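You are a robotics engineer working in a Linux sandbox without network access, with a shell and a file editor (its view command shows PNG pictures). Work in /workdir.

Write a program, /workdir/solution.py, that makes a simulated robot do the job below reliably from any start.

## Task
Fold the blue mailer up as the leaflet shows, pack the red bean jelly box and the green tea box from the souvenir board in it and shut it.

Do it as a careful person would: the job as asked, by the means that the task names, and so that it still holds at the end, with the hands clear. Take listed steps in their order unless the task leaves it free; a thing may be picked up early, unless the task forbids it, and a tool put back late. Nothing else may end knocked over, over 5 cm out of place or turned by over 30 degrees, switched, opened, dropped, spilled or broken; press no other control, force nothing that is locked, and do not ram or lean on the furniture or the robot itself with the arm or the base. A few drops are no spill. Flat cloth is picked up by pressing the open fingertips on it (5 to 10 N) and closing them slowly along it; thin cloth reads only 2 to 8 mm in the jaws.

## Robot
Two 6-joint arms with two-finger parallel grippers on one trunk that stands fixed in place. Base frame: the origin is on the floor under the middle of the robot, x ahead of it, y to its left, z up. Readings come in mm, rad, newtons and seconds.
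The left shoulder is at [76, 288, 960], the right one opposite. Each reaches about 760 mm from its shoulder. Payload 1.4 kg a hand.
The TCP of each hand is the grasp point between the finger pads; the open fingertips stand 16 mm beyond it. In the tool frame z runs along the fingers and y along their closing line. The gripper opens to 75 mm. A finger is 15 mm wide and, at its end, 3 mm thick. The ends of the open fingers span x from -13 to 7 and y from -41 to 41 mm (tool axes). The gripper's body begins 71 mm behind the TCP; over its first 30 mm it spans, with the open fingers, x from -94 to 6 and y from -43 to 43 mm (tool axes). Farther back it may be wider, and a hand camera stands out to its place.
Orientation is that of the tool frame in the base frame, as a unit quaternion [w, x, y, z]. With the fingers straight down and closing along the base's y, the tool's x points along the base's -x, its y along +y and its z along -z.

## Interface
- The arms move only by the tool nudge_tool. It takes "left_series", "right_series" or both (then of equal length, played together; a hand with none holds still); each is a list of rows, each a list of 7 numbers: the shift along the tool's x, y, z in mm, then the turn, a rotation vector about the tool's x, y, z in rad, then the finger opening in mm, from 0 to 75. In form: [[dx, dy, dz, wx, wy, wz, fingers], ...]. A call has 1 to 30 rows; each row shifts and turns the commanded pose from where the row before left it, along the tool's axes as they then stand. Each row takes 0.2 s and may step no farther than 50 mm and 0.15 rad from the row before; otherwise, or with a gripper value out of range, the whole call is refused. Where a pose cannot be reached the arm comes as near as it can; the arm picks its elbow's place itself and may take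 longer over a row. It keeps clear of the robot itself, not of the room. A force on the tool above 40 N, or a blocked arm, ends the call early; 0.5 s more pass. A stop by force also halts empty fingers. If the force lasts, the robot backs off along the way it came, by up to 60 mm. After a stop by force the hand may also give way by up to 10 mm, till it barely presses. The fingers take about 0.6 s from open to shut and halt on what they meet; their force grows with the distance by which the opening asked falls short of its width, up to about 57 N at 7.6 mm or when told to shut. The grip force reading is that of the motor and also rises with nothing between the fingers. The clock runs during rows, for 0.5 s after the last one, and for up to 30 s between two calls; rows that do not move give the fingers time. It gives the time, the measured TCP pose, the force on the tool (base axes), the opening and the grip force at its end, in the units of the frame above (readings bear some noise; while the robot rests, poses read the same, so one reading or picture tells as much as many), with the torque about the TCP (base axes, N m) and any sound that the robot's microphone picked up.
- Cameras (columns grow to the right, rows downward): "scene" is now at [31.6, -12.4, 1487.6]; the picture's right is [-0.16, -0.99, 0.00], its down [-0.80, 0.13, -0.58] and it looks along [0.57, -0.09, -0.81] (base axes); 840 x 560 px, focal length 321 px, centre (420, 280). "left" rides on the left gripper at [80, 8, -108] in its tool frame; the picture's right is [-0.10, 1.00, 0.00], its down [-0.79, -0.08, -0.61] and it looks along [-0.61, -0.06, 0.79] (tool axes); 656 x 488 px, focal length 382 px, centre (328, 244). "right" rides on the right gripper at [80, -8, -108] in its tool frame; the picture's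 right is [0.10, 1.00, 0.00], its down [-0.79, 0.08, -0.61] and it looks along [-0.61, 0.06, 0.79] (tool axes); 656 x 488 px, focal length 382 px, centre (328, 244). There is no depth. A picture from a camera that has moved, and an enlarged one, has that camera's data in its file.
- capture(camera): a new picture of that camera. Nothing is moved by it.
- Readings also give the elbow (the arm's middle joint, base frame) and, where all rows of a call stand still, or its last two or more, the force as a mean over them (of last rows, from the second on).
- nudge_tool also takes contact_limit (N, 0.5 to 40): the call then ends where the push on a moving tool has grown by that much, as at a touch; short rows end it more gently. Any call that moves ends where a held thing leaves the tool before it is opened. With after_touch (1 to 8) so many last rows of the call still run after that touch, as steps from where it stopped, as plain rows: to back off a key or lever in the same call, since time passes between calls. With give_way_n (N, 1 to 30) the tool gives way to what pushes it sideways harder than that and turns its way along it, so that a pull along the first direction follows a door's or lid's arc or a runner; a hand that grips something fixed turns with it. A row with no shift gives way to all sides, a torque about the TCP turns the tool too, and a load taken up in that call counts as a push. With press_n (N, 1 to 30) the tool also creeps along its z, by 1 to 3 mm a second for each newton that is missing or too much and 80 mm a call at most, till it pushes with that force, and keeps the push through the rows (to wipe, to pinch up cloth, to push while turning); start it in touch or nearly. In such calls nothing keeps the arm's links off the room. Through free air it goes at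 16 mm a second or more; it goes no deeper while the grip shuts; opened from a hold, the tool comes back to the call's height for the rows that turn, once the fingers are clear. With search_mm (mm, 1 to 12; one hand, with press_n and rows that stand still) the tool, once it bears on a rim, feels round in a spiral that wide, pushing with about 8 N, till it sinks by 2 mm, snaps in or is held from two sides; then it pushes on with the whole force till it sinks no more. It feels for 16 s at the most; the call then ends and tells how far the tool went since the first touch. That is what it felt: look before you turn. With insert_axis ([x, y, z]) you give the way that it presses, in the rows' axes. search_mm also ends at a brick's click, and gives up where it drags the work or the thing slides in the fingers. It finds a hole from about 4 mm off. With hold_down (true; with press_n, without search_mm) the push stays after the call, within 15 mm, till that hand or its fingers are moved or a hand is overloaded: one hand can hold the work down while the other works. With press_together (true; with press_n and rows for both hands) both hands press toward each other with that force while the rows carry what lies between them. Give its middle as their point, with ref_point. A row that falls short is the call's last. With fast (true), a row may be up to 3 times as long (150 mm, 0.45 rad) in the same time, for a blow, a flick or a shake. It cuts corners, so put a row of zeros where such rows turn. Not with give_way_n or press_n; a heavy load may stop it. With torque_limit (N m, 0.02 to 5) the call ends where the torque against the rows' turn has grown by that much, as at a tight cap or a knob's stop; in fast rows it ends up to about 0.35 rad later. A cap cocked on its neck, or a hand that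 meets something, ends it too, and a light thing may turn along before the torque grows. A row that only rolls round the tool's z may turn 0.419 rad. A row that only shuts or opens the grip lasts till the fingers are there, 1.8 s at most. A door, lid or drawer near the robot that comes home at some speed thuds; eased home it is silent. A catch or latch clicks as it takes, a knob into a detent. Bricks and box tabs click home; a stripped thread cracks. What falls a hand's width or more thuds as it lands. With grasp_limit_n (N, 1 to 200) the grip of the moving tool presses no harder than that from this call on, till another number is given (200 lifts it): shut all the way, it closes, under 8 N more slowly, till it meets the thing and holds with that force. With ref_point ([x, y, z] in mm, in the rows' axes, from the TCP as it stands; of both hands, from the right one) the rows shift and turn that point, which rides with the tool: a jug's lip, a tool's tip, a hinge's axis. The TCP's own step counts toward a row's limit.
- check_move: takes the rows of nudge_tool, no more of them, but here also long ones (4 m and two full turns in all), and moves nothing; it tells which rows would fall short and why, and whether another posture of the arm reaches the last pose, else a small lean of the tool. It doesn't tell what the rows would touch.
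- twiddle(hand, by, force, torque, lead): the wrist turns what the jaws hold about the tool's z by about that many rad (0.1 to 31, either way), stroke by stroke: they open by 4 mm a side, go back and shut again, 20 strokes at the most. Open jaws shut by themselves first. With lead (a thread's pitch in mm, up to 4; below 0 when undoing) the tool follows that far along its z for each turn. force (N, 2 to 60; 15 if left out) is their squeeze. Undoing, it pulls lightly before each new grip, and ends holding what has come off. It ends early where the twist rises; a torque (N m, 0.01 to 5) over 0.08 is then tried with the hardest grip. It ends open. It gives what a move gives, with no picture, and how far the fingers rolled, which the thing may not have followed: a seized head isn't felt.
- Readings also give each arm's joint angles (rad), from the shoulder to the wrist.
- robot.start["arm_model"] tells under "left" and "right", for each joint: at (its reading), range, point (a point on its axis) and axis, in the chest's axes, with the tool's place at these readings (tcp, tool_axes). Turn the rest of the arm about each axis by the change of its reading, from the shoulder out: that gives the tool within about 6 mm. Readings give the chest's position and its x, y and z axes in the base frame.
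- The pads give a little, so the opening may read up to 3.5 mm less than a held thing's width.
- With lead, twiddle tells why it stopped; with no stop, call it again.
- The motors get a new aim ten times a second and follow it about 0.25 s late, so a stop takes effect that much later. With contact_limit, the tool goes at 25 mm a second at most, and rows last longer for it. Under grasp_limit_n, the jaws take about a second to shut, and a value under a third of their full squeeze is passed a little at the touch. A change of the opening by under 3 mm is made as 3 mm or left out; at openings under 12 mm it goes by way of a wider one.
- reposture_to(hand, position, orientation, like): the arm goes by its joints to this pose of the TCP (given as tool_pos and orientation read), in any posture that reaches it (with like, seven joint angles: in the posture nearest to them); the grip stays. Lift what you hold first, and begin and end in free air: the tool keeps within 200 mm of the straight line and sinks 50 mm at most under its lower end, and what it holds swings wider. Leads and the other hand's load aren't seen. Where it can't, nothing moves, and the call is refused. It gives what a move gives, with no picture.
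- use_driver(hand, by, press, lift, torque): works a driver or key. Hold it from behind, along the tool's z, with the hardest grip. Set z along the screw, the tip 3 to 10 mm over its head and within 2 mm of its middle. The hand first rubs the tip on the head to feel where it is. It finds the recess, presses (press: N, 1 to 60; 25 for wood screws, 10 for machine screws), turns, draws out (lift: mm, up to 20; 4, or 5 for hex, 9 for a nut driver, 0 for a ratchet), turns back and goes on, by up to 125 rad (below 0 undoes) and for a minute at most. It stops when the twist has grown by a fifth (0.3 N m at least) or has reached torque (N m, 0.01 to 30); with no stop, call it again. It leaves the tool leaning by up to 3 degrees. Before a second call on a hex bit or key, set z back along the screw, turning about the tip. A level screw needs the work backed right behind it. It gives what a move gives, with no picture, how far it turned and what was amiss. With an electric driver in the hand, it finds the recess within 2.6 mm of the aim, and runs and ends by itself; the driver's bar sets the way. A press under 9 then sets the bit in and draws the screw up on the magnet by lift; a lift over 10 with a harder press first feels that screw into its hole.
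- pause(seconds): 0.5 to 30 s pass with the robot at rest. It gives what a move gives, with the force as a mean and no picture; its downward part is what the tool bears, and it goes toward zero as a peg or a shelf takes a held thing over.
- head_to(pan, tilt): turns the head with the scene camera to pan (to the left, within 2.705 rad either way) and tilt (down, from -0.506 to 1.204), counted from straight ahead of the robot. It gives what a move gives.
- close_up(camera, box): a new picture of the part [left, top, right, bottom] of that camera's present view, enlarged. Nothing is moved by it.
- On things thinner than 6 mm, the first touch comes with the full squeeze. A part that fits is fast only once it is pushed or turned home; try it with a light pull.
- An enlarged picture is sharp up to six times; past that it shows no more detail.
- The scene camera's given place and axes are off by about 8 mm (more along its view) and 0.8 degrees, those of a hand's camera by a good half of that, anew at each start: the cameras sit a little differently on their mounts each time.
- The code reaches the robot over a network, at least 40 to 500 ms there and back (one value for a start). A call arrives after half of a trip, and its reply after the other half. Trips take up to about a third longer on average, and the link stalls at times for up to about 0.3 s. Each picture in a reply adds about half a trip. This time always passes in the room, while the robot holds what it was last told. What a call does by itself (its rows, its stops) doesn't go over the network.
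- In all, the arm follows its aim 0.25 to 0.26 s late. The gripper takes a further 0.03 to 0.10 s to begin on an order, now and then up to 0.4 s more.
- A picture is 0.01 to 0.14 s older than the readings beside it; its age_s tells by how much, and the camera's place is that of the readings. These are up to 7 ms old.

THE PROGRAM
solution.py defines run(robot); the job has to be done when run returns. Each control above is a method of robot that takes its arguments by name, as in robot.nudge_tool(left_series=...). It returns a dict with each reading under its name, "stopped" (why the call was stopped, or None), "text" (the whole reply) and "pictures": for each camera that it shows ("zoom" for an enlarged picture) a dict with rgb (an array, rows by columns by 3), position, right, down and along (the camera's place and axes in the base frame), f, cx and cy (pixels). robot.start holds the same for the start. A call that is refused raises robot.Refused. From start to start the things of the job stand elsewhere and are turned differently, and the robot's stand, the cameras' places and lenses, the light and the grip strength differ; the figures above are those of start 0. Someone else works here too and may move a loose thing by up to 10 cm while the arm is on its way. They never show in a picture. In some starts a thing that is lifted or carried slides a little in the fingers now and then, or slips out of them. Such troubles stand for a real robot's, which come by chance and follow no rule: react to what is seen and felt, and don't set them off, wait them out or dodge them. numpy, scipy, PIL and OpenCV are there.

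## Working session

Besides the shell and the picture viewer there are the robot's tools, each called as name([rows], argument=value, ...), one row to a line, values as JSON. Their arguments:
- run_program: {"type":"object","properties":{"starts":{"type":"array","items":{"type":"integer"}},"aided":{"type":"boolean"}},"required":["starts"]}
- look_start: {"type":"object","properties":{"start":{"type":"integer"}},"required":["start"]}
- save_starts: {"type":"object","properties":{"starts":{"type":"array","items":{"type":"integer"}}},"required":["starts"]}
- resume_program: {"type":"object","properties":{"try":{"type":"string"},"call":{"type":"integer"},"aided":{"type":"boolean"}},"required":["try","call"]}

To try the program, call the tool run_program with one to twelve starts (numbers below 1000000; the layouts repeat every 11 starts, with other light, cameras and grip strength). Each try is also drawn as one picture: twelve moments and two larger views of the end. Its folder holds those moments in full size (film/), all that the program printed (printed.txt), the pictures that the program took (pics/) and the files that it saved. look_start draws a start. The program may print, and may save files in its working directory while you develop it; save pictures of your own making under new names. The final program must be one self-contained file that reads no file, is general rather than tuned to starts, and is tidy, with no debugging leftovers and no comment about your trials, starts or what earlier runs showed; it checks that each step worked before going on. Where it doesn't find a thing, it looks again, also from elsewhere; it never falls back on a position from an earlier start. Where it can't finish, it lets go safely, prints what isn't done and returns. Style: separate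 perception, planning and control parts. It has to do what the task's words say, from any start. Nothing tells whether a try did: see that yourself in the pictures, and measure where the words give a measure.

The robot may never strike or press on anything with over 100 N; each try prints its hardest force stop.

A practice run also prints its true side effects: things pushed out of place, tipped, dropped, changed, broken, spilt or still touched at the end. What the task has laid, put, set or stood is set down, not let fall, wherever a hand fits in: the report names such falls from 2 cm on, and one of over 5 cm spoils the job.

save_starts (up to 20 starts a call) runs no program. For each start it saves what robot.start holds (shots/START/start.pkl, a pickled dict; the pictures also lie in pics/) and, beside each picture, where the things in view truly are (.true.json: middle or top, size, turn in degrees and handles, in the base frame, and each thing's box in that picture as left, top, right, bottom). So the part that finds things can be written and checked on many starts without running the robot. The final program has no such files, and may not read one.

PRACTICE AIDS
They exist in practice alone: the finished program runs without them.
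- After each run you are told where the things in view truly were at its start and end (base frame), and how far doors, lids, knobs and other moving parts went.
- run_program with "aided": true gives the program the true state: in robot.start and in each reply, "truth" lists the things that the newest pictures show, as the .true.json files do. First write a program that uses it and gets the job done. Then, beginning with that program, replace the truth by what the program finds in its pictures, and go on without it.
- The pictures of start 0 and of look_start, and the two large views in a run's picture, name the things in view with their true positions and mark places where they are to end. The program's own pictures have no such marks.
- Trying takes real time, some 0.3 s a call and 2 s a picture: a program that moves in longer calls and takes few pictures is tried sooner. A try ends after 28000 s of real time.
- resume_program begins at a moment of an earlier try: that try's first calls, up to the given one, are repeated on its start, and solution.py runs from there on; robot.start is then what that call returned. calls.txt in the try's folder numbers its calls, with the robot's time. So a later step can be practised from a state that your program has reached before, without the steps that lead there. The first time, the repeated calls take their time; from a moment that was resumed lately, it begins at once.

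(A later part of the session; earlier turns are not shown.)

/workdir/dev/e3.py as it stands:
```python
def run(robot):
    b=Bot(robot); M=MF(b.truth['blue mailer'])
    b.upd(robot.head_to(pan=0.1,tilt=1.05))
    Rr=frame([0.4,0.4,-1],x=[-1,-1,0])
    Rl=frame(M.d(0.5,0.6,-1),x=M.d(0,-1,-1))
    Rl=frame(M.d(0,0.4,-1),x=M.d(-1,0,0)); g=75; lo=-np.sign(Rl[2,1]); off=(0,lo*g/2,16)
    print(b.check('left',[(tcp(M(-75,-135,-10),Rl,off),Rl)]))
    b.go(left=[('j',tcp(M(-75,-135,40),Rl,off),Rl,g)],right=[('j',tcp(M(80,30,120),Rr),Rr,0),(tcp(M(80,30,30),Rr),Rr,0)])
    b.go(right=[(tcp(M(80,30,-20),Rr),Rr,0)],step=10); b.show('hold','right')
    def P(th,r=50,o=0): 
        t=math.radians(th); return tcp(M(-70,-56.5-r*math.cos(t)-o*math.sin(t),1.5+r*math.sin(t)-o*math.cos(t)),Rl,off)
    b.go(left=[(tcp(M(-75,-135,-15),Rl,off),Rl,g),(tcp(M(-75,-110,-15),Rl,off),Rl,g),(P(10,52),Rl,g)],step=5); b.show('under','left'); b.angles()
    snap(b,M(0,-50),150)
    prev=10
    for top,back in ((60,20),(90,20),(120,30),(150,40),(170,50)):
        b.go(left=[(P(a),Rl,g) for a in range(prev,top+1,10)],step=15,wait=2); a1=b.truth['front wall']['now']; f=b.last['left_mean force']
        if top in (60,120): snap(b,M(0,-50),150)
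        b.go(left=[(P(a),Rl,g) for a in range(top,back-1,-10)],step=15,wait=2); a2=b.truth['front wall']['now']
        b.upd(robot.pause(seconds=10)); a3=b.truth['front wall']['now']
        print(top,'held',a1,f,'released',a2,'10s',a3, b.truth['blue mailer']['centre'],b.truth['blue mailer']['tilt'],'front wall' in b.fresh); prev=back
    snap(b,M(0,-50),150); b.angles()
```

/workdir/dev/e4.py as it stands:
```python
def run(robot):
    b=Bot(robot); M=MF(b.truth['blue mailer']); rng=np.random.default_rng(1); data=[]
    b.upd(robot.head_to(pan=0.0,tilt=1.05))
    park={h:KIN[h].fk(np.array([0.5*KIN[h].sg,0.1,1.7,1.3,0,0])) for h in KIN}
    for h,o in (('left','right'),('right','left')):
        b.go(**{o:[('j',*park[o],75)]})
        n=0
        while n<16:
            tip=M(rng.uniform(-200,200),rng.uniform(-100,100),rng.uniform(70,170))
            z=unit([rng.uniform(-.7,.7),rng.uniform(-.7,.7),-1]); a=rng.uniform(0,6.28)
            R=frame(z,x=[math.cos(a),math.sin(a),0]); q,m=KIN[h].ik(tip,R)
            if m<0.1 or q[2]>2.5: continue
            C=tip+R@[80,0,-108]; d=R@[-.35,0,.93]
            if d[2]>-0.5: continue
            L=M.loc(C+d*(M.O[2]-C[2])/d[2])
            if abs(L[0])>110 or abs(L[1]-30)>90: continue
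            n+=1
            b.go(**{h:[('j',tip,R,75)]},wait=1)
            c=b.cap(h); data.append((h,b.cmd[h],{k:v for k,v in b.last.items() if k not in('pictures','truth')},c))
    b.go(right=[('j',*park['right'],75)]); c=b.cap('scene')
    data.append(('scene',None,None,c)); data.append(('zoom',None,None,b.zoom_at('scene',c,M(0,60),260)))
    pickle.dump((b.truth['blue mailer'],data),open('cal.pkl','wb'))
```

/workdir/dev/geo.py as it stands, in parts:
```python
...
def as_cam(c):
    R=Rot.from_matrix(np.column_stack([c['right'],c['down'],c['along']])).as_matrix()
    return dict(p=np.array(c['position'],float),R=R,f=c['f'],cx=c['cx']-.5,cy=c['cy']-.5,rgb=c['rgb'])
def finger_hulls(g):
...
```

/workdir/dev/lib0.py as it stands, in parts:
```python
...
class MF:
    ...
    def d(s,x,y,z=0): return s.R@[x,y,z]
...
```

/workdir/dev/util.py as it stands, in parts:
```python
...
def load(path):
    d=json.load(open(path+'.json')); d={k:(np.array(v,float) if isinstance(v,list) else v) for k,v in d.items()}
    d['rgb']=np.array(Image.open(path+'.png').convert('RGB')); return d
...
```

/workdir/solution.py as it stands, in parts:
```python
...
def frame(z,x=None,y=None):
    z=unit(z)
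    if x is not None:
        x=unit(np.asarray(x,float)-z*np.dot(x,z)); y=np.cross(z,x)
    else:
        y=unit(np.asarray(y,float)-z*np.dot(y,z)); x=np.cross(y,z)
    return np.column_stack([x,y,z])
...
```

```bash
mkdir -p /workdir/src; cd /workdir; cat > src/10_geometry.py <<'E'
import math
from collections import namedtuple

import cv2
import numpy as np
from scipy.spatial.transform import Rotation

# ---------------------------------------------------------------------------
# Geometry (millimetres; angles in degrees unless they are joint angles)
# ---------------------------------------------------------------------------
X, Y, Z = np.eye(3)
HANDS = ("left", "right")


class Trouble(Exception):
    """A step cannot be done."""


def unit(v):
    v = np.asarray(v, float)
    return v / math.sqrt(v @ v)


def cross(a, b):
    return np.array([a[1] * b[2] - a[2] * b[1], a[2] * b[0] - a[0] * b[2], a[0] * b[1] - a[1] * b[0]])


def from_rotvec(v):
    return cv2.Rodrigues(np.asarray(v, float))[0]


def to_rotvec(R):
    return Rotation.from_matrix(R).as_rotvec()


def turn(axis, degrees):
    return from_rotvec(unit(axis) * math.radians(degrees))


def axes_from(z, x=None, y=None):
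    """Axes with the given z whose x (or y) is nearest to the given direction."""
    z = unit(z)
    if x is None:
        x = cross(y, z)
    x = unit(x - z * np.dot(x, z))
    return np.column_stack([x, cross(z, x), z])


class Frame:
    """A rigid placement: origin p and axes R."""

    def __init__(self, p=(0, 0, 0), R=np.eye(3)):
        self.p, self.R = np.asarray(p, float), R

    def __call__(self, points):
        return np.asarray(points, float) @ self.R.T + self.p

    def __matmul__(self, other):
        return Frame(self(other.p), self.R @ other.R)

    def local(self, points):
        return (np.asarray(points, float) - self.p) @ self.R

    def inverse(self):
        return Frame(-self.p @ self.R, self.R.T)

    def shifted(self, by):
        return Frame(self.p + by, self.R)

    def turned(self, R, about):
        return Frame(about + R @ (self.p - about), R @ self.R)

    def towards(self, other, share):
        return Frame(self.p + (other.p - self.p) * share, self.R @ from_rotvec(to_rotvec(self.R.T @ other.R) * share))


def placed(point, R, at):
    """The frame with axes R whose own point `at` lies on `point`."""
    return Frame(np.asarray(point, float) - R @ np.asarray(at, float), R)


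E
cat > src/30_arm.py <<'E'
# ---------------------------------------------------------------------------
# Arm model
# ---------------------------------------------------------------------------
class Arm:
    """Kinematics of one arm, as read and as it truly stands.

    Joints: azimuth, shoulder, elbow, wrist pitch, wrist yaw, roll (rad).
    """

    LINKS = (20.0, 264.0, 252.3, 73.9)
    FOREARM_BEND = -0.2401
    WRIST_TO_TCP = np.array([44.1, 0, 166.3])
    LOW = np.array([-2.5, -1.53, 0.27, -1.53, -1.53, -2.05])
    HIGH = np.array([2.5, 2.05, 3.05, 1.53, 1.53, 2.05])
    STIFFNESS = np.array([80, 80, 80, 30, 15, 15.0])               # N m / rad
    FRICTION = np.radians([0.22, 0.72, 0.6, 0.42, 0.44, 0.4])      # how far a joint trails its command
    BACKLASH = np.radians([0.14, 0.02, 0.01, 0.02, 0.02, 0.08])
    FLEX = np.radians([0, 0.06, 0.05, 0.45, 0.7, 0])               # per N m of weight
    # Spread of the errors: joint zeros, foot shift, foot tilt, camera shift, camera turn.
    ERROR_SPREAD = np.r_[np.radians([1, 1.5, 1.5, 3, 2, 2]), 8, 5, 5, np.radians([0.6, 0.8]),
                         5, 4, 6, np.radians([0.4, 0.4, 0.3])]

    def __init__(self, hand):
        self.hand = hand
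        self.side = 1 if hand == "left" else -1
        self.foot = np.array([60.0, 300 * self.side, 960])
        self.errors = np.zeros(len(self.ERROR_SPREAD))

    def joints(self, reply):
        j, s = reply[self.hand + "_joint angles"], self.side
        return np.array([-s * j[0], j[1], j[3], j[4], s * (j[5] - math.pi / 2), -s * j[6]])

    def chain(self, q):
        """The tool's frame, and a point on each joint's axis with that axis."""
        out = np.array([math.cos(q[0]), math.sin(q[0]), 0])
        across = np.array([-out[1], out[0], 0])

        def way(angle):
            return math.cos(angle) * Z + math.sin(angle) * out

        pitch = q[1] + q[2] + q[3]
        shoulder = self.foot + self.LINKS[0] * out
        elbow = shoulder + self.LINKS[1] * way(q[1])
        knuckle = elbow + self.LINKS[2] * way(q[1] + q[2] + self.FOREARM_BEND)
        wrist = knuckle + self.LINKS[3] * way(pitch)
        normal = way(pitch - math.pi / 2)
        z = way(pitch) * math.cos(q[4]) + across * math.sin(q[4])
        x = -normal * math.cos(q[5]) - cross(z, normal) * math.sin(q[5])
        R = np.column_stack([x, cross(z, x), z])
        return (Frame(wrist + R @ self.WRIST_TO_TCP, R), np.array([self.foot, shoulder, elbow, knuckle, wrist, wrist]),
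                np.array([Z, across, across, across, normal, z]))

    def read_pose(self, q):
        return self.chain(q)[0]

    def solve_read(self, pose):
        """Joint angles for a pose as read, and their margin to the limits (below 0: out of reach)."""
        l0, l1, l2, l3 = self.LINKS
        w = pose.p - pose.R @ self.WRIST_TO_TCP - self.foot
        azimuth = math.atan2(w[1], w[0])
        out = np.array([math.cos(azimuth), math.sin(azimuth), 0])
        x, z = pose.R[:, 0], pose.R[:, 2]
        yaw = math.asin(max(-1, min(1, z[1] * out[0] - z[0] * out[1])))
        pitch = math.atan2(z @ out, z[2])
        pitch += 2 * math.pi * (pitch < -0.5)
        r, h = w @ out - l0 - l3 * math.sin(pitch), w[2] - l3 * math.cos(pitch)
        span = math.hypot(r, h)
        bend = math.acos(max(-1, min(1, (span * span - l1 * l1 - l2 * l2) / (2 * l1 * l2))))
        shoulder = math.atan2(r, h) - math.atan2(l2 * math.sin(bend), l1 + l2 * math.cos(bend))
        elbow = bend - self.FOREARM_BEND
        normal = math.sin(pitch) * Z - math.cos(pitch) * out
        q = np.array([azimuth, shoulder, elbow, pitch - shoulder - elbow, yaw,
                      math.atan2(-cross(z, normal) @ x, -normal @ x)])
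        return q, float(min((q - self.LOW).min(), (self.HIGH - q).min()) - max(0, span - l1 - l2) / 100)

    def weight_torques(self, q):
        tool, points, axes = self.chain(q)
        masses = ((1, 1.2, (points[1] + points[2]) / 2), (2, 1.0, (points[2] + points[3]) / 2),
                  (3, 0.45, (points[3] + points[4]) / 2), (4, 0.4, points[4]), (5, 0.7, points[4] + 70 * tool.R[:, 2]))
        torques = np.zeros(6)
        for last, kg, centre in masses:
            lever = centre - points
            torques[:last + 1] += (9.81e-3 * kg * (lever[:, 0] * axes[:, 1] - lever[:, 1] * axes[:, 0]))[:last + 1]
        return torques

    def push_torques(self, q, force):
        """Joint torques (N m) with which the fingertips exert this force."""
        tool, points, axes = self.chain(q)
        return np.cross(axes, tool([0, 0, 16]) - points) @ force / 1000

    def _foot_error(self):
        e = self.errors
        return Frame().turned(from_rotvec([e[9], e[10], 0]), self.foot).shifted(e[6:9])

    def give(self, q, heading):
        """How far the links stand from the motors' readings; heading is each joint's last way of moving."""
        return self.FLEX * self.weight_torques(q) - self.BACKLASH * heading

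    def true_pose(self, q, give):
        return self._foot_error() @ self.read_pose(q + self.errors[:6] + give)

    def true_camera(self, q, give, mount):
        e = self.errors
        return self.true_pose(q, give) @ Frame(mount.p + e[11:14], from_rotvec(e[14:17]) @ mount.R)

    def solve(self, pose):
        """Joint readings at which the tool truly stands at a pose, and their margin to the limits."""
        q, margin = self.solve_read(self._foot_error().inverse() @ pose)
        q = q - self.errors[:6] - self.FLEX * self.weight_torques(q)
        return q, min(margin, (q - self.LOW).min(), (self.HIGH - q).min())


E
cat > src/50_control.py <<'E'
# ---------------------------------------------------------------------------
# Control
# ---------------------------------------------------------------------------
Aim = namedtuple("Aim", "pose grip push", defaults=(None, None, None))
Aim.__doc__ = "Where the tool should truly be, its opening, and the force it should exert there (None: as before)."


class Drive:
    """Turns aims of one hand into rows, leading each soft joint by its friction and by the wanted push."""

    def __init__(self, arm, reply):
        self.arm = arm
        self.grip = float(np.clip(reply[arm.hand + "_grip_width"], 0, 75))
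        self.anchor(reply)

    def anchor(self, reply):
        self.q = self.arm.joints(reply)
        self.command = self.q.copy()
        self.heading = np.zeros(6)
        self.trim = np.zeros(6)
        self.push = np.zeros(3)

    @property
    def pose(self):
        return self.arm.true_pose(self.q, self.arm.give(self.q, 0))

    def row(self, q, grip, push):
        arm = self.arm
        self.heading = np.clip(self.heading + (q - self.q) / 0.002, -1, 1)
        lead = (arm.FRICTION + arm.BACKLASH) * self.heading + self.trim
        command = q + lead + arm.push_torques(q, push) / arm.STIFFNESS
        step = arm.read_pose(self.command).inverse() @ arm.read_pose(command)
        self.q, self.command, self.grip, self.push = q, command, grip, push
        return [*step.p, *to_rotvec(step.R), grip]


class Body:
    """Moves the arms to true poses and keeps the latest readings."""

    def __init__(self, robot):
        self.robot = robot
        self.reply = robot.start
        self.arms = {hand: Arm(hand) for hand in HANDS}
        self.drives = {hand: Drive(self.arms[hand], robot.start) for hand in HANDS}

    def note(self, reply):
        if "left_joint angles" in reply:
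            self.reply = reply
        return reply

    def joints(self, hand):
        return self.arms[hand].joints(self.reply)

    def give(self, hand):
        q = self.joints(hand)
        return self.arms[hand].give(q, np.tanh((self.drives[hand].command - q) / 0.003))

    def pose(self, hand):
        return self.arms[hand].true_pose(self.joints(hand), self.give(hand))

    def opening(self, hand):
        return self.reply[hand + "_grip_width"]

    def _solve(self, hand, pose):
        q, margin = self.arms[hand].solve(pose)
        if margin < 0.01:
            raise Trouble("a pose is out of the %s arm's reach" % hand)
        return q

    def _track(self, aims, step, by_joints):
        """Per hand, the joint angles, opening and push of each row; the hands pass their aims together."""
        state = {hand: Aim(d.pose, d.grip, d.push) for hand, d in self.drives.items() if hand in aims}
        track = {hand: [] for hand in aims}
        for k in range(max(map(len, aims.values()))):
            legs = {}
            for hand, old in state.items():
                new = aims[hand][min(k, len(aims[hand]) - 1)]
                state[hand] = Aim(*(a if b is None else b for a, b in zip(old, new)))
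                legs[hand] = (old, state[hand])
            ends = {hand: [self.arms[hand].solve(a.pose)[0], self._solve(hand, b.pose)] for hand, (a, b) in legs.items()}
            count = 1
            for hand, (a, b) in legs.items():
                length = max(np.linalg.norm(b.pose.p - a.pose.p), 300 * np.linalg.norm(to_rotvec(a.pose.R.T @ b.pose.R)))
                if by_joints:
                    way = [self.arms[hand].read_pose(q) for q in np.linspace(*ends[hand], 9)]
                    length = 8 * max(max(np.linalg.norm(u.p - v.p), 300 * np.linalg.norm(to_rotvec(u.R.T @ v.R)))
                                     for u, v in zip(way, way[1:]))
                count = max(count, math.ceil(length / step), math.ceil(np.linalg.norm(np.subtract(b.push, a.push)) / 4))
            for share in np.arange(1, count + 1) / count:
                for hand, (a, b) in legs.items():
                    q0, q1 = ends[hand]
                    q = q0 + (q1 - q0) * share if by_joints else self._solve(hand, a.pose.towards(b.pose, share))
                    track[hand].append((q, b.grip, a.push + np.subtract(b.push, a.push) * share))
        return track

    def _play(self, track, **options):
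        for first in range(0, len(next(iter(track.values()))), 30):
            series = {hand + "_series": [self.drives[hand].row(*t) for t in rows[first:first + 30]]
                      for hand, rows in track.items()}
            reply = self.note(self.robot.nudge_tool(**series, **options))
            short = [key for key in reply if "out of reach" in key]
            if reply["stopped"] or short:
                for hand in track:
                    self.drives[hand].anchor(reply)
                raise Trouble("a move ended early: %s" % (reply["stopped"] or reply[short[0]]))

    def move(self, aims, step=25, wait=0, by_joints=False, **options):
        """Takes each hand through its list of aims, at most `step` mm a row, then rests for `wait` rows."""
        track = self._track(aims, step, by_joints)
        self._play({hand: rows + rows[-1:] * wait for hand, rows in track.items()}, **options)

    def settle(self, *hands):
        """In free air, takes out what the joints still lack."""
        for _ in range(2):
            for hand in hands:
                drive = self.drives[hand]
                lack = drive.q + drive.arm.BACKLASH * drive.heading - self.joints(hand)
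                drive.trim = np.clip(drive.trim + lack, -0.02, 0.02)
            self._play({hand: [(self.drives[hand].q, self.drives[hand].grip, self.drives[hand].push)] for hand in hands})


E
cat > dev/dbg.py <<'E'
# ---- dev helpers
import pickle, sys, os
np.set_printoptions(precision=1, suppress=True, linewidth=200)
TRUTH={}; FRESH=[]; LOG=[]
_note=Body.note
def _n(self,r):
    if r.get('truth'):
        FRESH[:]=[t['name'].replace('blue mailer ','') for t in r['truth']]
        for n,t in zip(FRESH,r['truth']): TRUTH[n]=t
    if 'left_joint angles' in r:
        LOG.append(({h:(d.q.copy(),d.command.copy(),np.array(d.push)) for h,d in self.drives.items()},{k:v for k,v in r.items() if k not in('pictures','text')}))
        pickle.dump(LOG,open('log.pkl','wb'))
    return _note(self,r)
Body.note=_n
SHORT={'front wall':'front','back wall':'back','lid':'lid','tuck flap':'tuck'}
for w,s in (('left','L'),('right','R')):
    SHORT.update({w+' front ear':'fear'+s,w+' back ear':'bear'+s,w+' outer wall':'outer'+s,w+' wall top':'top'+s,w+' inner wall':'inner'+s,w+' lid wing':'wing'+s})
def true_M():
    t=TRUTH['blue mailer']; return Frame(np.array(t['centre'])-[0,0,1.5],turn(Z,t['yaw']))
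def angles(tag=''):
    t=TRUTH['blue mailer']
    print(tag,' '.join(f"{SHORT[n]}={TRUTH[n]['now']:.0f}" for n in sorted(FRESH) if n in SHORT and abs(TRUTH[n]['now'])>0.5),'| M',t['centre'],t['yaw'],t.get('tilt'))
def show(b,tag,M,*hs,at=(0,0,16)):
    for h in hs:
        P=b.pose(h); D=b.drives[h].pose
        print(f"{tag} {h[0]} tip={M.local(P(at))} err={M.local(P(at))-M.local(D(at))} r={np.degrees(to_rotvec(P.R@D.R.T))@M.R} F={np.array(b.reply[h+'_force'])@M.R} g={b.opening(h)}")
def cap(b,cam): return b.note(b.robot.capture(camera=cam))['pictures'][cam]
def snap(b,P,half=150,cam='scene'):
    if cam!='scene' or not hasattr(b,'sc'): b.sc=cap(b,cam)
    c=b.sc; D=np.asarray(P)-np.array(c['position']); z=D@np.array(c['along']); u=c['cx']+c['f']*(D@np.array(c['right']))/z; v=c['cy']+c['f']*(D@np.array(c['down']))/z
    h=c['f']*half/z; H,Wd=c['rgb'].shape[:2]
    return b.note(b.robot.close_up(camera=cam,box=[int(x) for x in (max(0,u-h*Wd/H),max(0,v-h),min(Wd,u+h*Wd/H),min(H,v+h))]))['pictures']['zoom']
E
```

```text
(no output)
```

```bash
cd /workdir; cat > src/20_mailer.py <<'E'
# ---------------------------------------------------------------------------
# The mailer's cut. Its frame: origin on the table under the middle of the
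# floor panel, y towards the lid. Side +1 is the right one (x > 0).
# ---------------------------------------------------------------------------
CARD = 3.0
SIDES = (1, -1)
SUFFIX = {1: "R", -1: "L"}
Panel = namedtuple("Panel", "parent hinge outward outline")


def _cut():
    def mirrored(points):
        return [(-x, y) for x, y in points][::-1]

    corner = [(56 + 22 * math.cos(a), 269 + 22 * math.sin(a)) for a in np.linspace(0, math.pi / 2, 5)]
    notch = [(-11 * math.cos(a), -122 + 11 * math.sin(a)) for a in np.linspace(0, math.pi, 7)]
    ear = [(90.5, 60), (139, 60), (142.7, 64), (142.7, 104), (118, 118), (90.5, 120)]
    wing = [(83, 125), (93, 127), (103, 131.5), (113, 139.5), (124, 151.5), (138.4, 171), (138.4, 206), (83, 225.5)]
    cut = {
        "floor": Panel(None, (0, 0), (0, 1), [(-93.4, -56.5), (93.4, -56.5), (93.4, 56.5), (-93.4, 56.5)]),
        "front": Panel("floor", (0, -56.5), (0, -1), [(-90.5, -122), *notch, (90.5, -122), (90.5, -56.5), (-90.5, -56.5)]),
        "back": Panel("floor", (0, 56.5), (0, 1), [(-90.5, 56.5), (90.5, 56.5), (90.5, 122), (-90.5, 122)]),
        "lid": Panel("back", (0, 121.5), (0, 1), [(-83, 122), (83, 122), (83, 232.3), (-83, 232.3)]),
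        "tuck": Panel("lid", (0, 231), (0, 1), [(-78, 232.3), (78, 232.3), *corner, *mirrored(corner)]),
    }
    for side in SIDES:
        s = SUFFIX[side]
        for name, parent, hinge, outline in (
                ("fear", "front", 89.7, [(x, -y) for x, y in ear][::-1]),
                ("bear", "back", 89.7, ear),
                ("outer", "floor", 93.4, [(93.4, -58), (159, -58), (159, 58), (93.4, 58)]),
                ("top", "outer" + s, 158.2, [(159, -54.2), (164.9, -54), (164.9, 54), (159, 54.2)]),
                ("inner", "top" + s, 164.9, [(164.9, -54), (228.5, -51.2), (228.5, 51.2), (164.9, 54)]),
                ("wing", "lid", 82, wing)):
            cut[name + s] = Panel(parent, (side * hinge, 0), (side, 0), outline if side > 0 else mirrored(outline))
    return cut


PANELS = _cut()
NAMES = list(PANELS)
SLOTS = [[(side * 86.4 + dx, y + dy) for dx, dy in ((-2.3, -12), (-2.3, 12), (2.3, 12), (2.3, -12))]
         for side in SIDES for y in (30, -30)]


def inside(outline, points):
    a = np.asarray(outline, float)[:, None]
    b = np.roll(a, -1, 0)
    x, y = points[None, :, 0], points[None, :, 1]
    crossing = (b[..., 0] - a[..., 0]) * (y - a[..., 1]) / (b[..., 1] - a[..., 1] + 1e-12) + a[..., 0]
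    return (((a[..., 1] > y) != (b[..., 1] > y)) & (x < crossing)).sum(0) % 2 == 1


def _edge_samples(step=5.0):
    """Rows of: panel, x, y, outward normal x, y, whether another panel joins there."""
    rows = []
    for k, (name, panel) in enumerate(PANELS.items()):
        for ring in [panel.outline] + (SLOTS if name == "floor" else []):
            for a, b in zip(np.array(ring), np.roll(ring, -1, 0)):
                count = max(1, round(np.linalg.norm(b - a) / step))
                normal = unit([b[1] - a[1], a[0] - b[0]])
                points = a + np.outer((np.arange(count) + 0.5) / count, b - a)
                joined = np.any([inside(p.outline, points + 0.8 * normal) for p in PANELS.values()], 0)
                rows += [(k, *p, *normal, j and ring is panel.outline) for p, j in zip(points, joined)]
    return np.array(rows)


EDGES = _edge_samples()


def fold(angles):
    """Each panel's placement in the mailer's frame; a panel's own z is 0 in the middle of the card."""
    frames = {"floor": Frame([0, 0, CARD / 2])}
    for name, panel in list(PANELS.items())[1:]:
        R = turn([panel.outward[1], -panel.outward[0], 0], angles.get(name, 0))
        frames[name] = frames[panel.parent] @ Frame().turned(R, np.array([*panel.hinge, 0]))
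    return frames


E
cat > src/40_vision.py <<'E'
# ---------------------------------------------------------------------------
# Perception
# ---------------------------------------------------------------------------
class Picture:
    def __init__(self, shot):
        self.rgb = cv2.GaussianBlur(shot["rgb"].astype(np.float32), (0, 0), 0.8)
        axes = Rotation.from_matrix(np.column_stack([shot["right"], shot["down"], shot["along"]])).as_matrix()
        self.camera = Frame(shot["position"], axes)
        self.f = shot["f"]
        self.centre = np.array([shot["cx"], shot["cy"]]) - 0.5
        self.hidden = np.zeros(self.rgb.shape[:2], np.uint8)

    def project(self, points, camera=None):
        d = (camera or self.camera).local(points)
        return self.centre + self.f * d[..., :2] / np.maximum(d[..., 2:], 1)

    def shows(self, uv):
        h, w = self.hidden.shape
        within = (uv[..., 0] > 1) & (uv[..., 0] < w - 2) & (uv[..., 1] > 1) & (uv[..., 1] < h - 2)
        return within & (sample(self.hidden, uv) == 0)

    def hide(self, hulls, grow):
        mask = np.zeros_like(self.hidden)
        for hull in hulls:
            if self.camera.local(hull)[:, 2].max() > 1:
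                cv2.fillConvexPoly(mask, cv2.convexHull(self.project(hull).round().astype(np.int32)), 255)
        self.hidden |= cv2.dilate(mask, np.ones((2 * grow + 1, 2 * grow + 1), np.uint8))


def sample(image, uv):
    flat = uv.reshape(len(uv), -1, 2).astype(np.float32)
    values = cv2.remap(image, flat, None, cv2.INTER_LINEAR, borderMode=cv2.BORDER_REPLICATE)
    return values.reshape(uv.shape[:-1] + image.shape[2:])


def blueness(rgb):
    return (rgb[..., 2] - rgb[..., 0]) / (rgb[..., 2] + rgb[..., 0] + 20)


def hand_hulls(opening):
    """Convex pieces of the gripper, in the tool's frame."""
    cuts = [(16, -6, 6, 2.5), (-14, -33, 6.5, 7.5), (-42, -58, 7, 20), (-58, -94, 7, 29), (-80, -94, 7, 29)]
    hulls = [np.array([(x, side * (opening / 2 + y), z) for z, x0, x1, thick in pair for x in (x0, x1) for y in (0, thick)])
             for side in SIDES for pair in zip(cuts, cuts[1:])]
    return hulls + [np.array([(x, y, z) for x in (-94, 7) for y in (-47, 47) for z in (-71, -100)], float)]


def find_edges(picture, uv, normals, reach, level):
    """How far along each normal (pixels) the blue card ends, and where such an end was found."""
    s = np.arange(-reach - 4, reach + 2.01, 0.5)
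    lines = uv[:, None] + normals[:, None] * s[None, :, None]
    rgb, seen = sample(picture.rgb, lines), picture.shows(lines)
    blue, total = rgb[..., 2] - rgb[..., 0], rgb[..., 2] + rgb[..., 0] + 20
    step = blue[:, 6:-6] - blue[:, 10:-2]
    drop = step / total[:, :-12]
    good = (blue[:, :-12] / total[:, :-12] > level - 0.12) & seen[:, :-12] & seen[:, 12:] & seen[:, 8:-4] & (drop > 0.04)
    good[:, 1:-1] &= (step[:, 1:-1] >= step[:, :-2]) & (step[:, 1:-1] >= step[:, 2:])
    good[:, [0, -1]] = False
    s = s[8:-4]
    best = np.clip(np.argmax(good * np.minimum(drop, 0.12) * (1 - 0.6 * np.abs(s) / reach), 1), 1, len(s) - 2)
    rows = np.arange(len(best))
    a, b, c = step[rows, best - 1], step[rows, best], step[rows, best + 1]
    return s[best] + 0.25 * np.clip((a - c) / np.minimum(a - 2 * b + c, -1e-6), -2, 2), good[rows, best]


def nudged(camera, x):
    """The camera shifted by x[:3] and turned by x[3:] / 300 about a point as far ahead as its fingertips."""
    return camera.turned(from_rotvec(x[3:] / 300), camera([0, 0, 130])).shifted(x[:3])


def nudge_between(a, b):
    return np.r_[b([0, 0, 130]) - a([0, 0, 130]), 300 * to_rotvec(b.R @ a.R.T)]


def register_blank(picture, camera, reaches, spread):
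    """Fits the camera's frame (given in the mailer's) to the flat blank's outline.

    Returns that frame, the information matrix of the fit and the share of the visible outline that was found.
    """
    edges = EDGES[EDGES[:, 5] == 0]
    points = np.c_[edges[:, 1:3], np.full(len(edges), CARD)]
    outward = np.c_[edges[:, 3:5], np.zeros(len(edges))]
    grid = picture.project([(x, y, CARD) for x in range(-80, 81, 10) for y in range(-110, 220, 10)], camera)
    grid = grid[picture.shows(grid)]
    if len(grid) < 20:
        return camera, np.zeros((6, 6)), 0
    level = np.median(blueness(sample(picture.rgb, grid)))
    prior = np.diag(1 / np.repeat(spread, 3) ** 2)
    x = np.zeros(6)
    for reach in reaches:
        now = nudged(camera, x)
        uv = picture.project(points, now)
        along = picture.project(points + np.cross(Z, outward), now) - uv
        normals = along[:, ::-1] * [-1, 1] / (np.linalg.norm(along, axis=1, keepdims=True) + 1e-9)
        normals *= np.sign(((picture.project(points + outward, now) - uv) * normals).sum(1, keepdims=True))
        offset, found = find_edges(picture, uv, normals, reach, level)
        visible = picture.shows(uv) & (now.local(points)[:, 2] > 30)
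        found &= now.local(points)[:, 2] > 30
        target = (uv + normals * offset[:, None])[found]

        def misfit(x):
            return ((picture.project(points[found], nudged(camera, x)) - target) * normals[found]).sum(1)

        for _ in range(3):
            r = misfit(x)
            J = np.array([(misfit(x + 0.1 * d) - r) / 0.1 for d in np.eye(6)]).T
            weight = (1 + (4 * r / reach) ** 2) ** -1.5 / (3 * (reach / 4) ** 2)
            information = J.T @ (J * weight[:, None])
            x -= np.linalg.solve(information + prior, J.T @ (weight * r) + prior @ x)
    return nudged(camera, x), information, (np.abs(r) < 1.5).sum() / max(visible.sum(), 40)


Sighting = namedtuple("Sighting", "hand q give mount camera information")


def gauss_newton(misfit, x, rounds):
    for _ in range(rounds):
        r = misfit(x)
        J = np.array([(misfit(x + 0.01 * d) - r) / 0.01 for d in np.eye(len(x))]).T
        x = x - np.linalg.solve(J.T @ J, J.T @ r)
    return x


def calibrate(arms, sightings, guess, spread):
    """Finds both arms' errors and the blank's frame from hand pictures of the blank; returns that frame."""
    count = len(Arm.ERROR_SPREAD)
    weights = [np.linalg.cholesky(np.linalg.inv(np.linalg.inv(s.information + 1e-4 * np.eye(6)) + 0.3 * np.eye(6))).T
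               for s in sightings]

    def apply(u):
        for k, arm in enumerate(arms.values()):
            arm.errors = u[4 + k * count:4 + (k + 1) * count] * Arm.ERROR_SPREAD
        return Frame(guess.p + u[:3] * spread[:3], turn(Z, u[3] * spread[3]) @ guess.R)

    def misfit(u):
        into_blank = apply(u).inverse()
        parts = [w @ nudge_between(s.camera, into_blank @ arms[s.hand].true_camera(s.q, s.give, s.mount))
                 for s, w in zip(sightings, weights)]
        return np.concatenate([r / (1 + r @ r / 40) ** 0.25 for r in parts] + [u])

    start = np.concatenate([np.zeros(4)] + [arm.errors / Arm.ERROR_SPREAD for arm in arms.values()])
    return apply(gauss_newton(misfit, start, 3))


E
cat > dev/calx.py <<'E'
def quat_R(q): return Rotation.from_quat([q[1],q[2],q[3],q[0]]).as_matrix()
def hand_picture(b,hand):
    pic=Picture(cap(b,hand)); read=Frame(b.reply[hand+'_tool_pos'],quat_R(b.reply[hand+'_orientation']))
    pic.mount=read.inverse()@pic.camera; pic.camera=b.arms[hand].true_camera(b.joints(hand),b.give(hand),pic.mount)
    pic.hide([b.pose(hand)(h) for h in hand_hulls(b.opening(hand))],10)
    return pic
def park(b,h,grip=75): return Aim(b.arms[h].read_pose(np.array([0.5*b.arms[h].side,0.1,1.7,1.3,0,0])),grip,np.zeros(3))
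def survey_poses(arm,M,count=10):
    rng=np.random.default_rng(1); out=[]
    for _ in range(20000):
        R=axes_from([*rng.uniform(-.9,.9,2),-1],x=turn(Z,rng.uniform(0,360))@X); pose=Frame(M([rng.uniform(-220,220),rng.uniform(-120,140),rng.uniform(60,170)]),R)
        q,m=arm.solve(pose)
        if m<0.12 or q[2]>2.45: continue
        d=R@[-.35,0,.93]; c=pose([80,0,-108])
        if d[2]>-.5 or min(pose(h)[:,2].min() for h in hand_hulls(75))<M.p[2]+40: continue
        L=M.local(c+d*(M.p[2]-c[2])/d[2])
        if abs(L[0])<120 and abs(L[1]-20)<90: out.append((q,pose))
        if len(out)>150: break
    chosen=[min(out,key=lambda o:np.linalg.norm(o[0][4:]))]
    while len(chosen)<count: chosen.append(max(out,key=lambda o:min(np.linalg.norm((o[0]-c[0])*[2,2,2,1,1,.6]) for c in chosen)))
    tour=[chosen.pop(0)]
    while chosen: tour.append(chosen.pop(int(np.argmin([np.abs(c[0]-tour[-1][0]).max() for c in chosen]))))
    return [c[1] for c in tour]
def do_calibration(b,M0,spread):
    S=[]; M=M0
    for h,o in (HANDS,HANDS[::-1]):
        b.move({o:[park(b,o)]},step=35,by_joints=True)
        for k,pose in enumerate(survey_poses(b.arms[h],M)):
            b.move({h:[Aim(pose,75)]},step=35,by_joints=True,wait=1)
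            pic=hand_picture(b,h); c0=M.inverse()@pic.camera
            cam,info,share=register_blank(pic,c0,(50,40,30,20,12,8,5,3,3),np.array([8.,15]))
            print(h[0],k,nudge_between(c0,cam),round(share,2),'track',b.pose(h).p-pose.p)
            if share>0.5:
                S.append(Sighting(h,b.joints(h),b.give(h),pic.mount,cam,info)); M=calibrate(b.arms,S,M0,spread)
    b.move({'right':[park(b,'right')]},step=35,by_joints=True)
    return M
def start(robot,n):
    b=Body(robot); b.note(robot.start); f=f'/workdir/dev/cal_{n}.pkl'
    if os.path.exists(f):
        for h,e in pickle.load(open(f,'rb')).items(): b.arms[h].errors=e
    else:
        do_calibration(b,true_M(),np.array([.5,.5,.5,.3])); pickle.dump({h:a.errors for h,a in b.arms.items()},open(os.path.basename(f),'wb'))
    return b
def which_start(): return int(os.getcwd().rsplit('start',1)[1].split('_')[0])
E
cat > dev/mk.sh <<'E'
#!/bin/bash
cd /workdir; cat src/[1-5]*.py dev/dbg.py dev/calx.py "$@" > solution.py; python -m py_compile solution.py
E
chmod +x dev/mk.sh; cat > dev/e5.py <<'E'
def run(robot):
    print(os.getcwd()); b=start(robot,which_start())
E
dev/mk.sh dev/e5.py
```

```text
(no output)
```

run_program(starts=[0], aided=true)

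```text
start 0: the program ran to its end; ended at 98 s after 45 calls; force stops 0; side effects: none; picture: runs/010_start0/film.png
truly, at the start (base frame, mm): blue mailer middle [442.0, 122.0, 744.0], turned -74.0 degrees; red bean jelly box middle [491.0, -261.0, 760.0], turned -116.0 degrees; blue mailer inside top [446.0, 123.0, 746.0], turned -74.0 degrees; green tea box middle [579.0, -303.0, 759.0], turned -116.0 degrees; blue mailer front wall middle [357.0, 97.0, 744.0], turned to 0.0 degrees (shut 90.0, open 0.0); blue mailer right front ear middle [390.0, -13.0, 744.0], turned to -0.0 degrees (shut 90.0, open 0.0); blue mailer left front ear middle [326.0, 208.0, 744.0], turned to -0.0 degrees (shut 90.0, open 0.0); blue mailer right outer wall middle [477.0, 1.0, 744.0], turned to -0.0 degrees (shut 90.0, open 0.0); blue mailer left outer wall middle [407.0, 243.0, 744.0], turned to -0.0 degrees (shut 90.0, open 0.0); blue mailer right wall top middle [487.0, -33.0, 744.0], turned to 0.0 degrees (shut 90.0, open 0.0); blue mailer left wall top middle [397.0, 277.0, 744.0], turned to 0.0 degrees (shut 90.0, open 0.0); blue mailer back wall middle [528.0, 147.0, 744.0], turned to -0.0 degrees (shut 90.0, open 0.0); blue mailer right inner wall middle [497.0, -67.0, 744.0], turned to 0.0 degrees (shut 90.0, open 0.0); blue mailer left inner wall middle [387.0, 311.0, 744.0], turned to 0.0 degrees (shut 90.0, open 0.0); blue mailer right back ear middle [558.0, 36.0, 744.0], turned to 0.0 degrees (shut 90.0, open 0.0); blue mailer left back ear middle [494.0, 257.0, 744.0], turned to 0.0 degrees (shut 90.0, open 0.0)
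truly, at the end (base frame, mm): blue mailer middle [442.0, 122.0, 744.0], turned -74.0 degrees; red bean jelly box middle [491.0, -261.0, 760.0], turned -116.0 degrees; blue mailer inside top [446.0, 123.0, 746.0], turned -74.0 degrees; green tea box middle [579.0, -303.0, 759.0], turned -116.0 degrees; blue mailer left inner wall middle [387.0, 311.0, 744.0], turned to 0.0 degrees (shut 90.0, open 0.0); blue mailer left wall top middle [397.0, 277.0, 744.0], turned to 0.0 degrees (shut 90.0, open 0.0); blue mailer left outer wall middle [407.0, 243.0, 744.0], turned to -0.0 degrees (shut 90.0, open 0.0); blue mailer left front ear middle [326.0, 208.0, 744.0], turned to -0.0 degrees (shut 90.0, open 0.0); blue mailer left back ear middle [494.0, 257.0, 744.0], turned to 0.0 degrees (shut 90.0, open 0.0); souvenir board middle [537.0, -283.0, 748.0], turned -116.0 degrees; blue mailer left lid wing middle [582.0, 273.0, 744.0], turned to 0.0 degrees (shut 90.0, open 0.0); blue mailer front wall middle [357.0, 97.0, 744.0], turned to 0.0 degrees (shut 90.0, open 0.0); blue mailer back wall middle [528.0, 147.0, 744.0], turned to -0.0 degrees (shut 90.0, open 0.0)
truly, parts that move: blue mailer front wall turns from 90 (shut) to 0 (open) degrees: 0 at the start, 0 to 0 on the way, 0 at the end; blue mailer right front ear turns from 90 (shut) to 0 (open) degrees: -0 at the start, -0 to -0 on the way, -0 at the end; blue mailer left front ear turns from 90 (shut) to 0 (open) degrees: -0 at the start, -0 to -0 on the way, -0 at the end; blue mailer right outer wall turns from 90 (shut) to 0 (open) degrees: -0 at the start, -0 to -0 on the way, -0 at the end; blue mailer left outer wall turns from 90 (shut) to 0 (open) degrees: -0 at the start, -0 to -0 on the way, -0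 at the end; blue mailer right wall top turns from 90 (shut) to 0 (open) degrees: 0 at the start, 0 to 0 on the way, 0 at the end; blue mailer left wall top turns from 90 (shut) to 0 (open) degrees: 0 at the start, 0 to 0 on the way, 0 at the end; blue mailer back wall turns from 90 (shut) to 0 (open) degrees: -0 at the start, -0 to -0 on the way, -0 at the end
/workdir/runs/010_start0
l 0 [ -0.1  -1.9  -0.8   7.9 -12.1  11.9] 0.9 track [-0.   2.   0.4]
l 1 [ 4.3 -1.4  3.7 -4.  -1.4 -5.9] 0.98 track [-0.5 -0.4 -0.1]
l 2 [-1.3 -0.9  0.7  1.5  1.   0.4] 0.99 track [ 1.3 -1.   4.7]
l 3 [-3.6 -0.4 -2.   4.5  0.3  1.7] 0.88 track [-0.9 -0.5 -1.8]
l 4 [ 2.2  0.2  0.5 -1.6 -0.6 -0.1] 0.95 track [-0.7 -1.2 -2.6]
l 5 [0.2 1.4 0.3 0.2 0.7 1. ] 0.98 track [-1.6 -1.  -1. ]
l 6 [-0.5  1.3  1.5 -0.3  0.9  1.2] 0.91 track [-0.3 -0.7 -1.4]
l 7 [-0.4 -1.1  1.6  0.8 -1.5 -0.8] 0.95 track [-0.8  2.2  0.1]
l 8 [-0.2  2.3  1.2 -1.7 -0.  -0.4] 0.88 track [ 1.4 -2.  -1.6]
l 9 [-0.9  0.4  0.9  0.5 -1.3 -0.3] 0.84 track [ 1.6 -2.7 -0.1]
r 0 [-3.3 -1.4  8.3  6.9 -7.1  1.3] 0.93 track [-0.9 -0.   1.9]
r 1 [ 1.   0.4 -2.9 -2.3  4.4  1.1] 0.92 track [ 1.  -3.1 -1. ]
r 2 [-0.5  3.2  0.7  2.2 -0.2 -2. ] 0.88 track [-0.9 -0.9 -1.3]
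r 3 [-2.  -0.6 -0.9 -0.6  1.4  2. ] 0.92 track [-0.1  1.5 -0.7]
r 4 [ 1.8  0.4  0.2 -0.8  0.4 -1.2] 0.96 track [1.7 0.1 2. ]
r 5 [ 0.4 -0.5  1.  -0.4  1.   0.8] 0.96 track [0.4 1.3 1.1]
r 6 [ 0.4  1.9  0.4 -1.3  0.8 -0.2] 0.92 track [-1.3 -1.1 -4.5]
r 7 [-0.5  0.1  0.4 -0.5  0.8  0.7] 0.95 track [-0.  -2.5 -1.3]
r 8 [ 2.2  0.9 -1.1 -0.7 -1.7 -0.2] 0.96 track [-0.5  0.7  0.6]
r 9 [ 0.3 -0.2  1.6  2.7 -0.4 -0.2] 0.96 track [0.8 0.3 3.3]
```

```bash
cd /workdir; cp runs/010_start0/cal_0.pkl dev/; cat > dev/e6.py <<'E'
def run(robot):
    b=start(robot,which_start()); M=true_M(); d=lambda *v:M.R@np.array(v,float); O=np.zeros(3)
    b.note(robot.head_to(pan=0.3,tilt=1.05))
    # right holds the floor
    Rr=axes_from(d(-.45,0.1,-1),x=d(1,-.6,0))
    hold=lambda z: placed(M([40,0,z]),Rr,(0,0,16))
    sd=-1; t=math.radians(18)
    Rl=axes_from(d(-sd*math.sin(t),0,-math.cos(t)),x=d(0,-1,0)); sg=np.sign(Rl[:,1]@d(sd,0,0)); at=(0,sg*37.5,16)
    L=lambda x,z: placed(M([sd*x,0,z]),Rl,at)
    b.move({'left':[Aim(L(238,60),75)],'right':[Aim(hold(60),0)]},by_joints=True)
    b.move({'left':[Aim(L(238,10),75)],'right':[Aim(hold(12),0)]},step=15); b.settle('left','right')
    show(b,'above',M,'left',at=at); show(b,'above',M,'right')
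    b.move({'left':[Aim(L(238,1),75,d(0,0,-2))],'right':[Aim(hold(3),0,d(0,0,-12))]},step=3,wait=1)
    show(b,'down',M,'left',at=at); show(b,'down',M,'right'); cap(b,'left')
    b.move({'left':[Aim(L(228.5,1),75,d(0,0,-1)),Aim(None,None,d(-sd*5,0,-1))]},step=3,wait=2)
    show(b,'in',M,'left',at=at); cap(b,'left'); angles()
    for a in (3,8,15,30,45,60,75,90):
        c,s=math.cos(math.radians(a)),math.sin(math.radians(a))
        b.move({'left':[Aim(L(93.4+135*c,1+135*s),75,d(-sd*4*c,0,-4*s))]},step=4)
        show(b,f'a{a}',M,'left',at=at); snap(b,M([-130,0,50]),170); angles()
    b.move({'left':[Aim(L(93.4,160),75,O)]},step=10,wait=3); snap(b,M([-130,0,50]),170); angles('released')
    b.note(robot.pause(seconds=10)); snap(b,M([-130,0,50]),170); angles('later')
E
dev/mk.sh dev/e6.py
```

```text
(no output)
```

run_program(starts=[0], aided=true)

```text
start 0: the program ran to its end; ended at 56 s after 31 calls; force stops 0; side effects: parcel is still touched; picture: runs/011_start0/film.png
truly, at the start (base frame, mm): blue mailer middle [442.0, 122.0, 744.0], turned -74.0 degrees; red bean jelly box middle [491.0, -261.0, 760.0], turned -116.0 degrees; blue mailer inside top [446.0, 123.0, 746.0], turned -74.0 degrees; green tea box middle [579.0, -303.0, 759.0], turned -116.0 degrees; blue mailer front wall middle [357.0, 97.0, 744.0], turned to 0.0 degrees (shut 90.0, open 0.0); blue mailer right front ear middle [390.0, -13.0, 744.0], turned to -0.0 degrees (shut 90.0, open 0.0); blue mailer left front ear middle [326.0, 208.0, 744.0], turned to -0.0 degrees (shut 90.0, open 0.0); blue mailer right outer wall middle [477.0, 1.0, 744.0], turned to -0.0 degrees (shut 90.0, open 0.0); blue mailer left outer wall middle [407.0, 243.0, 744.0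], turned to -0.0 degrees (shut 90.0, open 0.0); blue mailer right wall top middle [487.0, -33.0, 744.0], turned to 0.0 degrees (shut 90.0, open 0.0); blue mailer left wall top middle [397.0, 277.0, 744.0], turned to 0.0 degrees (shut 90.0, open 0.0); blue mailer back wall middle [528.0, 147.0, 744.0], turned to -0.0 degrees (shut 90.0, open 0.0); blue mailer right inner wall middle [497.0, -67.0, 744.0], turned to 0.0 degrees (shut 90.0, open 0.0); blue mailer left inner wall middle [387.0, 311.0, 744.0], turned to 0.0 degrees (shut 90.0, open 0.0); blue mailer right back ear middle [558.0, 36.0, 744.0], turned to 0.0 degrees (shut 90.0, open 0.0); blue mailer left back ear middle [494.0, 257.0, 744.0], turned to 0.0 degrees (shut 90.0, open 0.0)
truly, at the end (base frame, mm): blue mailer middle [442.0, 122.0, 744.0], turned -74.0 degrees; blue mailer inside top [446.0, 123.0, 746.0], turned -74.0 degrees; green tea box middle [579.0, -303.0, 759.0], turned -116.0 degrees; blue mailer right outer wall middle [477.0, 1.0, 744.0], turned to 0.0 degrees (shut 90.0, open 0.0); blue mailer front wall middle [357.0, 97.0, 744.0], turned to 0.0 degrees (shut 90.0, open 0.0); blue mailer back wall middle [528.0, 147.0, 744.0], turned to 0.0 degrees (shut 90.0, open 0.0); blue mailer right front ear middle [390.0, -13.0, 744.0], turned to 0.0 degrees (shut 90.0, open 0.0); blue mailer right back ear middle [558.0, 36.0, 744.0], turned to 0.0 degrees (shut 90.0, open 0.0); blue mailer right wall top middle [487.0, -33.0, 744.0], turned to -0.0 degrees (shut 90.0, open 0.0); blue mailer right inner wall middle [497.0, -67.0, 744.0], turned to -0.0 degrees (shut 90.0, open 0.0); blue mailer left outer wall middle [407.0, 243.0, 745.0], turned to 0.6 degrees (shut 90.0, open 0.0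); blue mailer left front ear middle [326.0, 208.0, 744.0], turned to 0.0 degrees (shut 90.0, open 0.0); blue mailer left back ear middle [494.0, 257.0, 744.0], turned to 0.0 degrees (shut 90.0, open 0.0); blue mailer lid middle [611.0, 171.0, 744.0], turned to -0.0 degrees (shut 90.0, open 0.0); blue mailer right lid wing middle [641.0, 70.0, 744.0], turned to 0.0 degrees (shut 90.0, open 0.0); blue mailer left wall top middle [397.0, 277.0, 745.0], turned to 0.6 degrees (shut 90.0, open 0.0)
truly, parts that move: blue mailer front wall turns from 90 (shut) to 0 (open) degrees: 0 at the start, 0 to 0 on the way, 0 at the end; blue mailer right front ear turns from 90 (shut) to 0 (open) degrees: -0 at the start, -0 to -0 on the way, 0 at the end; blue mailer left front ear turns from 90 (shut) to 0 (open) degrees: -0 at the start, -0 to -0 on the way, 0 at the end; blue mailer right outer wall turns from 90 (shut) to 0 (open) degrees: -0 at the start, -0 to -0 on the way, 0 at the end; blue mailer left outer wall turns from 90 (shut) to 0 (open) degrees: -0 at the start, -0 to 0.6 on the way, 0.6 at the end; blue mailer right wall top turns from 90 (shut) to 0 (open) degrees: 0 at the start, 0 to 0 on the way, -0 at the end; blue mailer left wall top turns from 90 (shut) to 0 (open) degrees: 0 at the start, 0 to 0.6 on the way, 0.6 at the end; blue mailer back wall turns from 90 (shut) to 0 (open) degrees: -0 at the start, -0 to -0 on the way, 0 at the end
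above l tip=[-237.6   -0.4    7.7] err=[ 0.4 -0.5 -2.3] r=[ 0.  -0.1 -0.1] F=[-0.1  0.2  0.9] g=75.0
above r tip=[39.8 -2.2  9.1] err=[-0.2 -2.2 -2.9] r=[-0.7  0.1 -0.3] F=[-0.8  2.1 -0.7] g=0.0
down l tip=[-238.4    0.3    1.3] err=[-0.4  0.3  0.3] r=[ 0.5 -0.1 -0.1] F=[0.5 0.8 3.1] g=74.8
down r tip=[40.5 -3.3  3. ] err=[ 0.4 -3.3  0.1] r=[-0.9 -0.  -0.1] F=[-1.6  6.7 15.2] g=0.0
in l tip=[-226.7   -0.8    1.7] err=[ 1.8 -0.8  0.7] r=[ 0.  -0.1  0.1] F=[-4.6 -1.6  2.5] g=75.0
  | M [442.0, 122.0, 744.0] -74.0 0
a3 l tip=[-217.8    0.2   10.3] err=[10.4  0.2  2.2] r=[-0.1 -1.7 -0.2] F=[ 0.3  1.2 -3.7] g=75.0
 outerL=1 topL=1 | M [442.0, 122.0, 744.0] -74.0 0
a8 l tip=[-215.     1.    22.4] err=[12.1  1.   2.6] r=[ 0.1 -2.2 -0. ] F=[-1.3 -0.8 -2.8] g=75.0
 outerL=1 topL=1 | M [442.0, 122.0, 744.0] -74.0 0
a15 l tip=[-210.8    1.    38.1] err=[13.   0.9  2.1] r=[-0.2 -2.1 -0. ] F=[-0.8 -0.3 -3. ] g=75.0
 outerL=1 topL=1 | M [442.0, 122.0, 744.0] -74.0 0
a30 l tip=[-197.9   -1.7   68.8] err=[12.4 -1.8  0.3] r=[-0.2 -2.2 -0.2] F=[-0.6 -0.2 -2.6] g=75.0
 outerL=1 topL=1 | M [442.0, 122.0, 744.0] -74.0 0
a45 l tip=[-180.7   -1.6   95.9] err=[ 8.2 -1.6 -0.6] r=[-0.4 -1.3  0.2] F=[-1.9 -4.9 -3.1] g=75.0
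 outerL=1 topL=1 | M [442.0, 122.0, 744.0] -74.0 0
a60 l tip=[-156.5   -1.5  114.7] err=[ 4.4 -1.6 -3.2] r=[-0.4 -0.4 -0. ] F=[-1.5 -2.2 -2.3] g=75.0
 outerL=1 topL=1 | M [442.0, 122.0, 744.0] -74.0 0
a75 l tip=[-128.    -2.3  126.2] err=[ 0.3 -2.3 -5.2] r=[-0.6  0.5  0.4] F=[-3.6 -4.9 -1. ] g=75.0
 outerL=1 topL=1 | M [442.0, 122.0, 744.0] -74.0 0
a90 l tip=[-98.3  -1.5 128.8] err=[-4.9 -1.5 -7.2] r=[-0.7  1.5  0.5] F=[-4.4 -8.2 -1.4] g=75.0
 outerL=1 topL=1 | M [442.0, 122.0, 744.0] -74.0 0
released outerL=1 | M [442.0, 122.0, 744.0] -74.0 0
later outerL=1 | M [442.0, 122.0, 744.0] -74.0 0
```

```bash
cd /workdir; ls runs/011_start0/pics | head -20; python - <<'E'
from PIL import Image
import glob
f=sorted(glob.glob('/workdir/runs/011_start0/pics/*_left.png'))[1:]
ims=[Image.open(x).crop((100,120,556,340)).resize((1140,550),Image.BICUBIC) for x in f]
o=Image.new('RGB',(1140,550*len(ims)))
for i,m in enumerate(ims): o.paste(m,(0,550*i))
o.save('/workdir/tmp/a.png')
E
```

```text
000_left.json
000_left.png
000_right.json
000_right.png
000_scene.json
000_scene.png
010_left.json
010_left.png
012_left.json
012_left.png
015_scene.json
015_scene.png
016_zoom.json
016_zoom.png
018_zoom.json
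018_zoom.png
020_zoom.json
020_zoom.png
023_zoom.json
023_zoom.png
```

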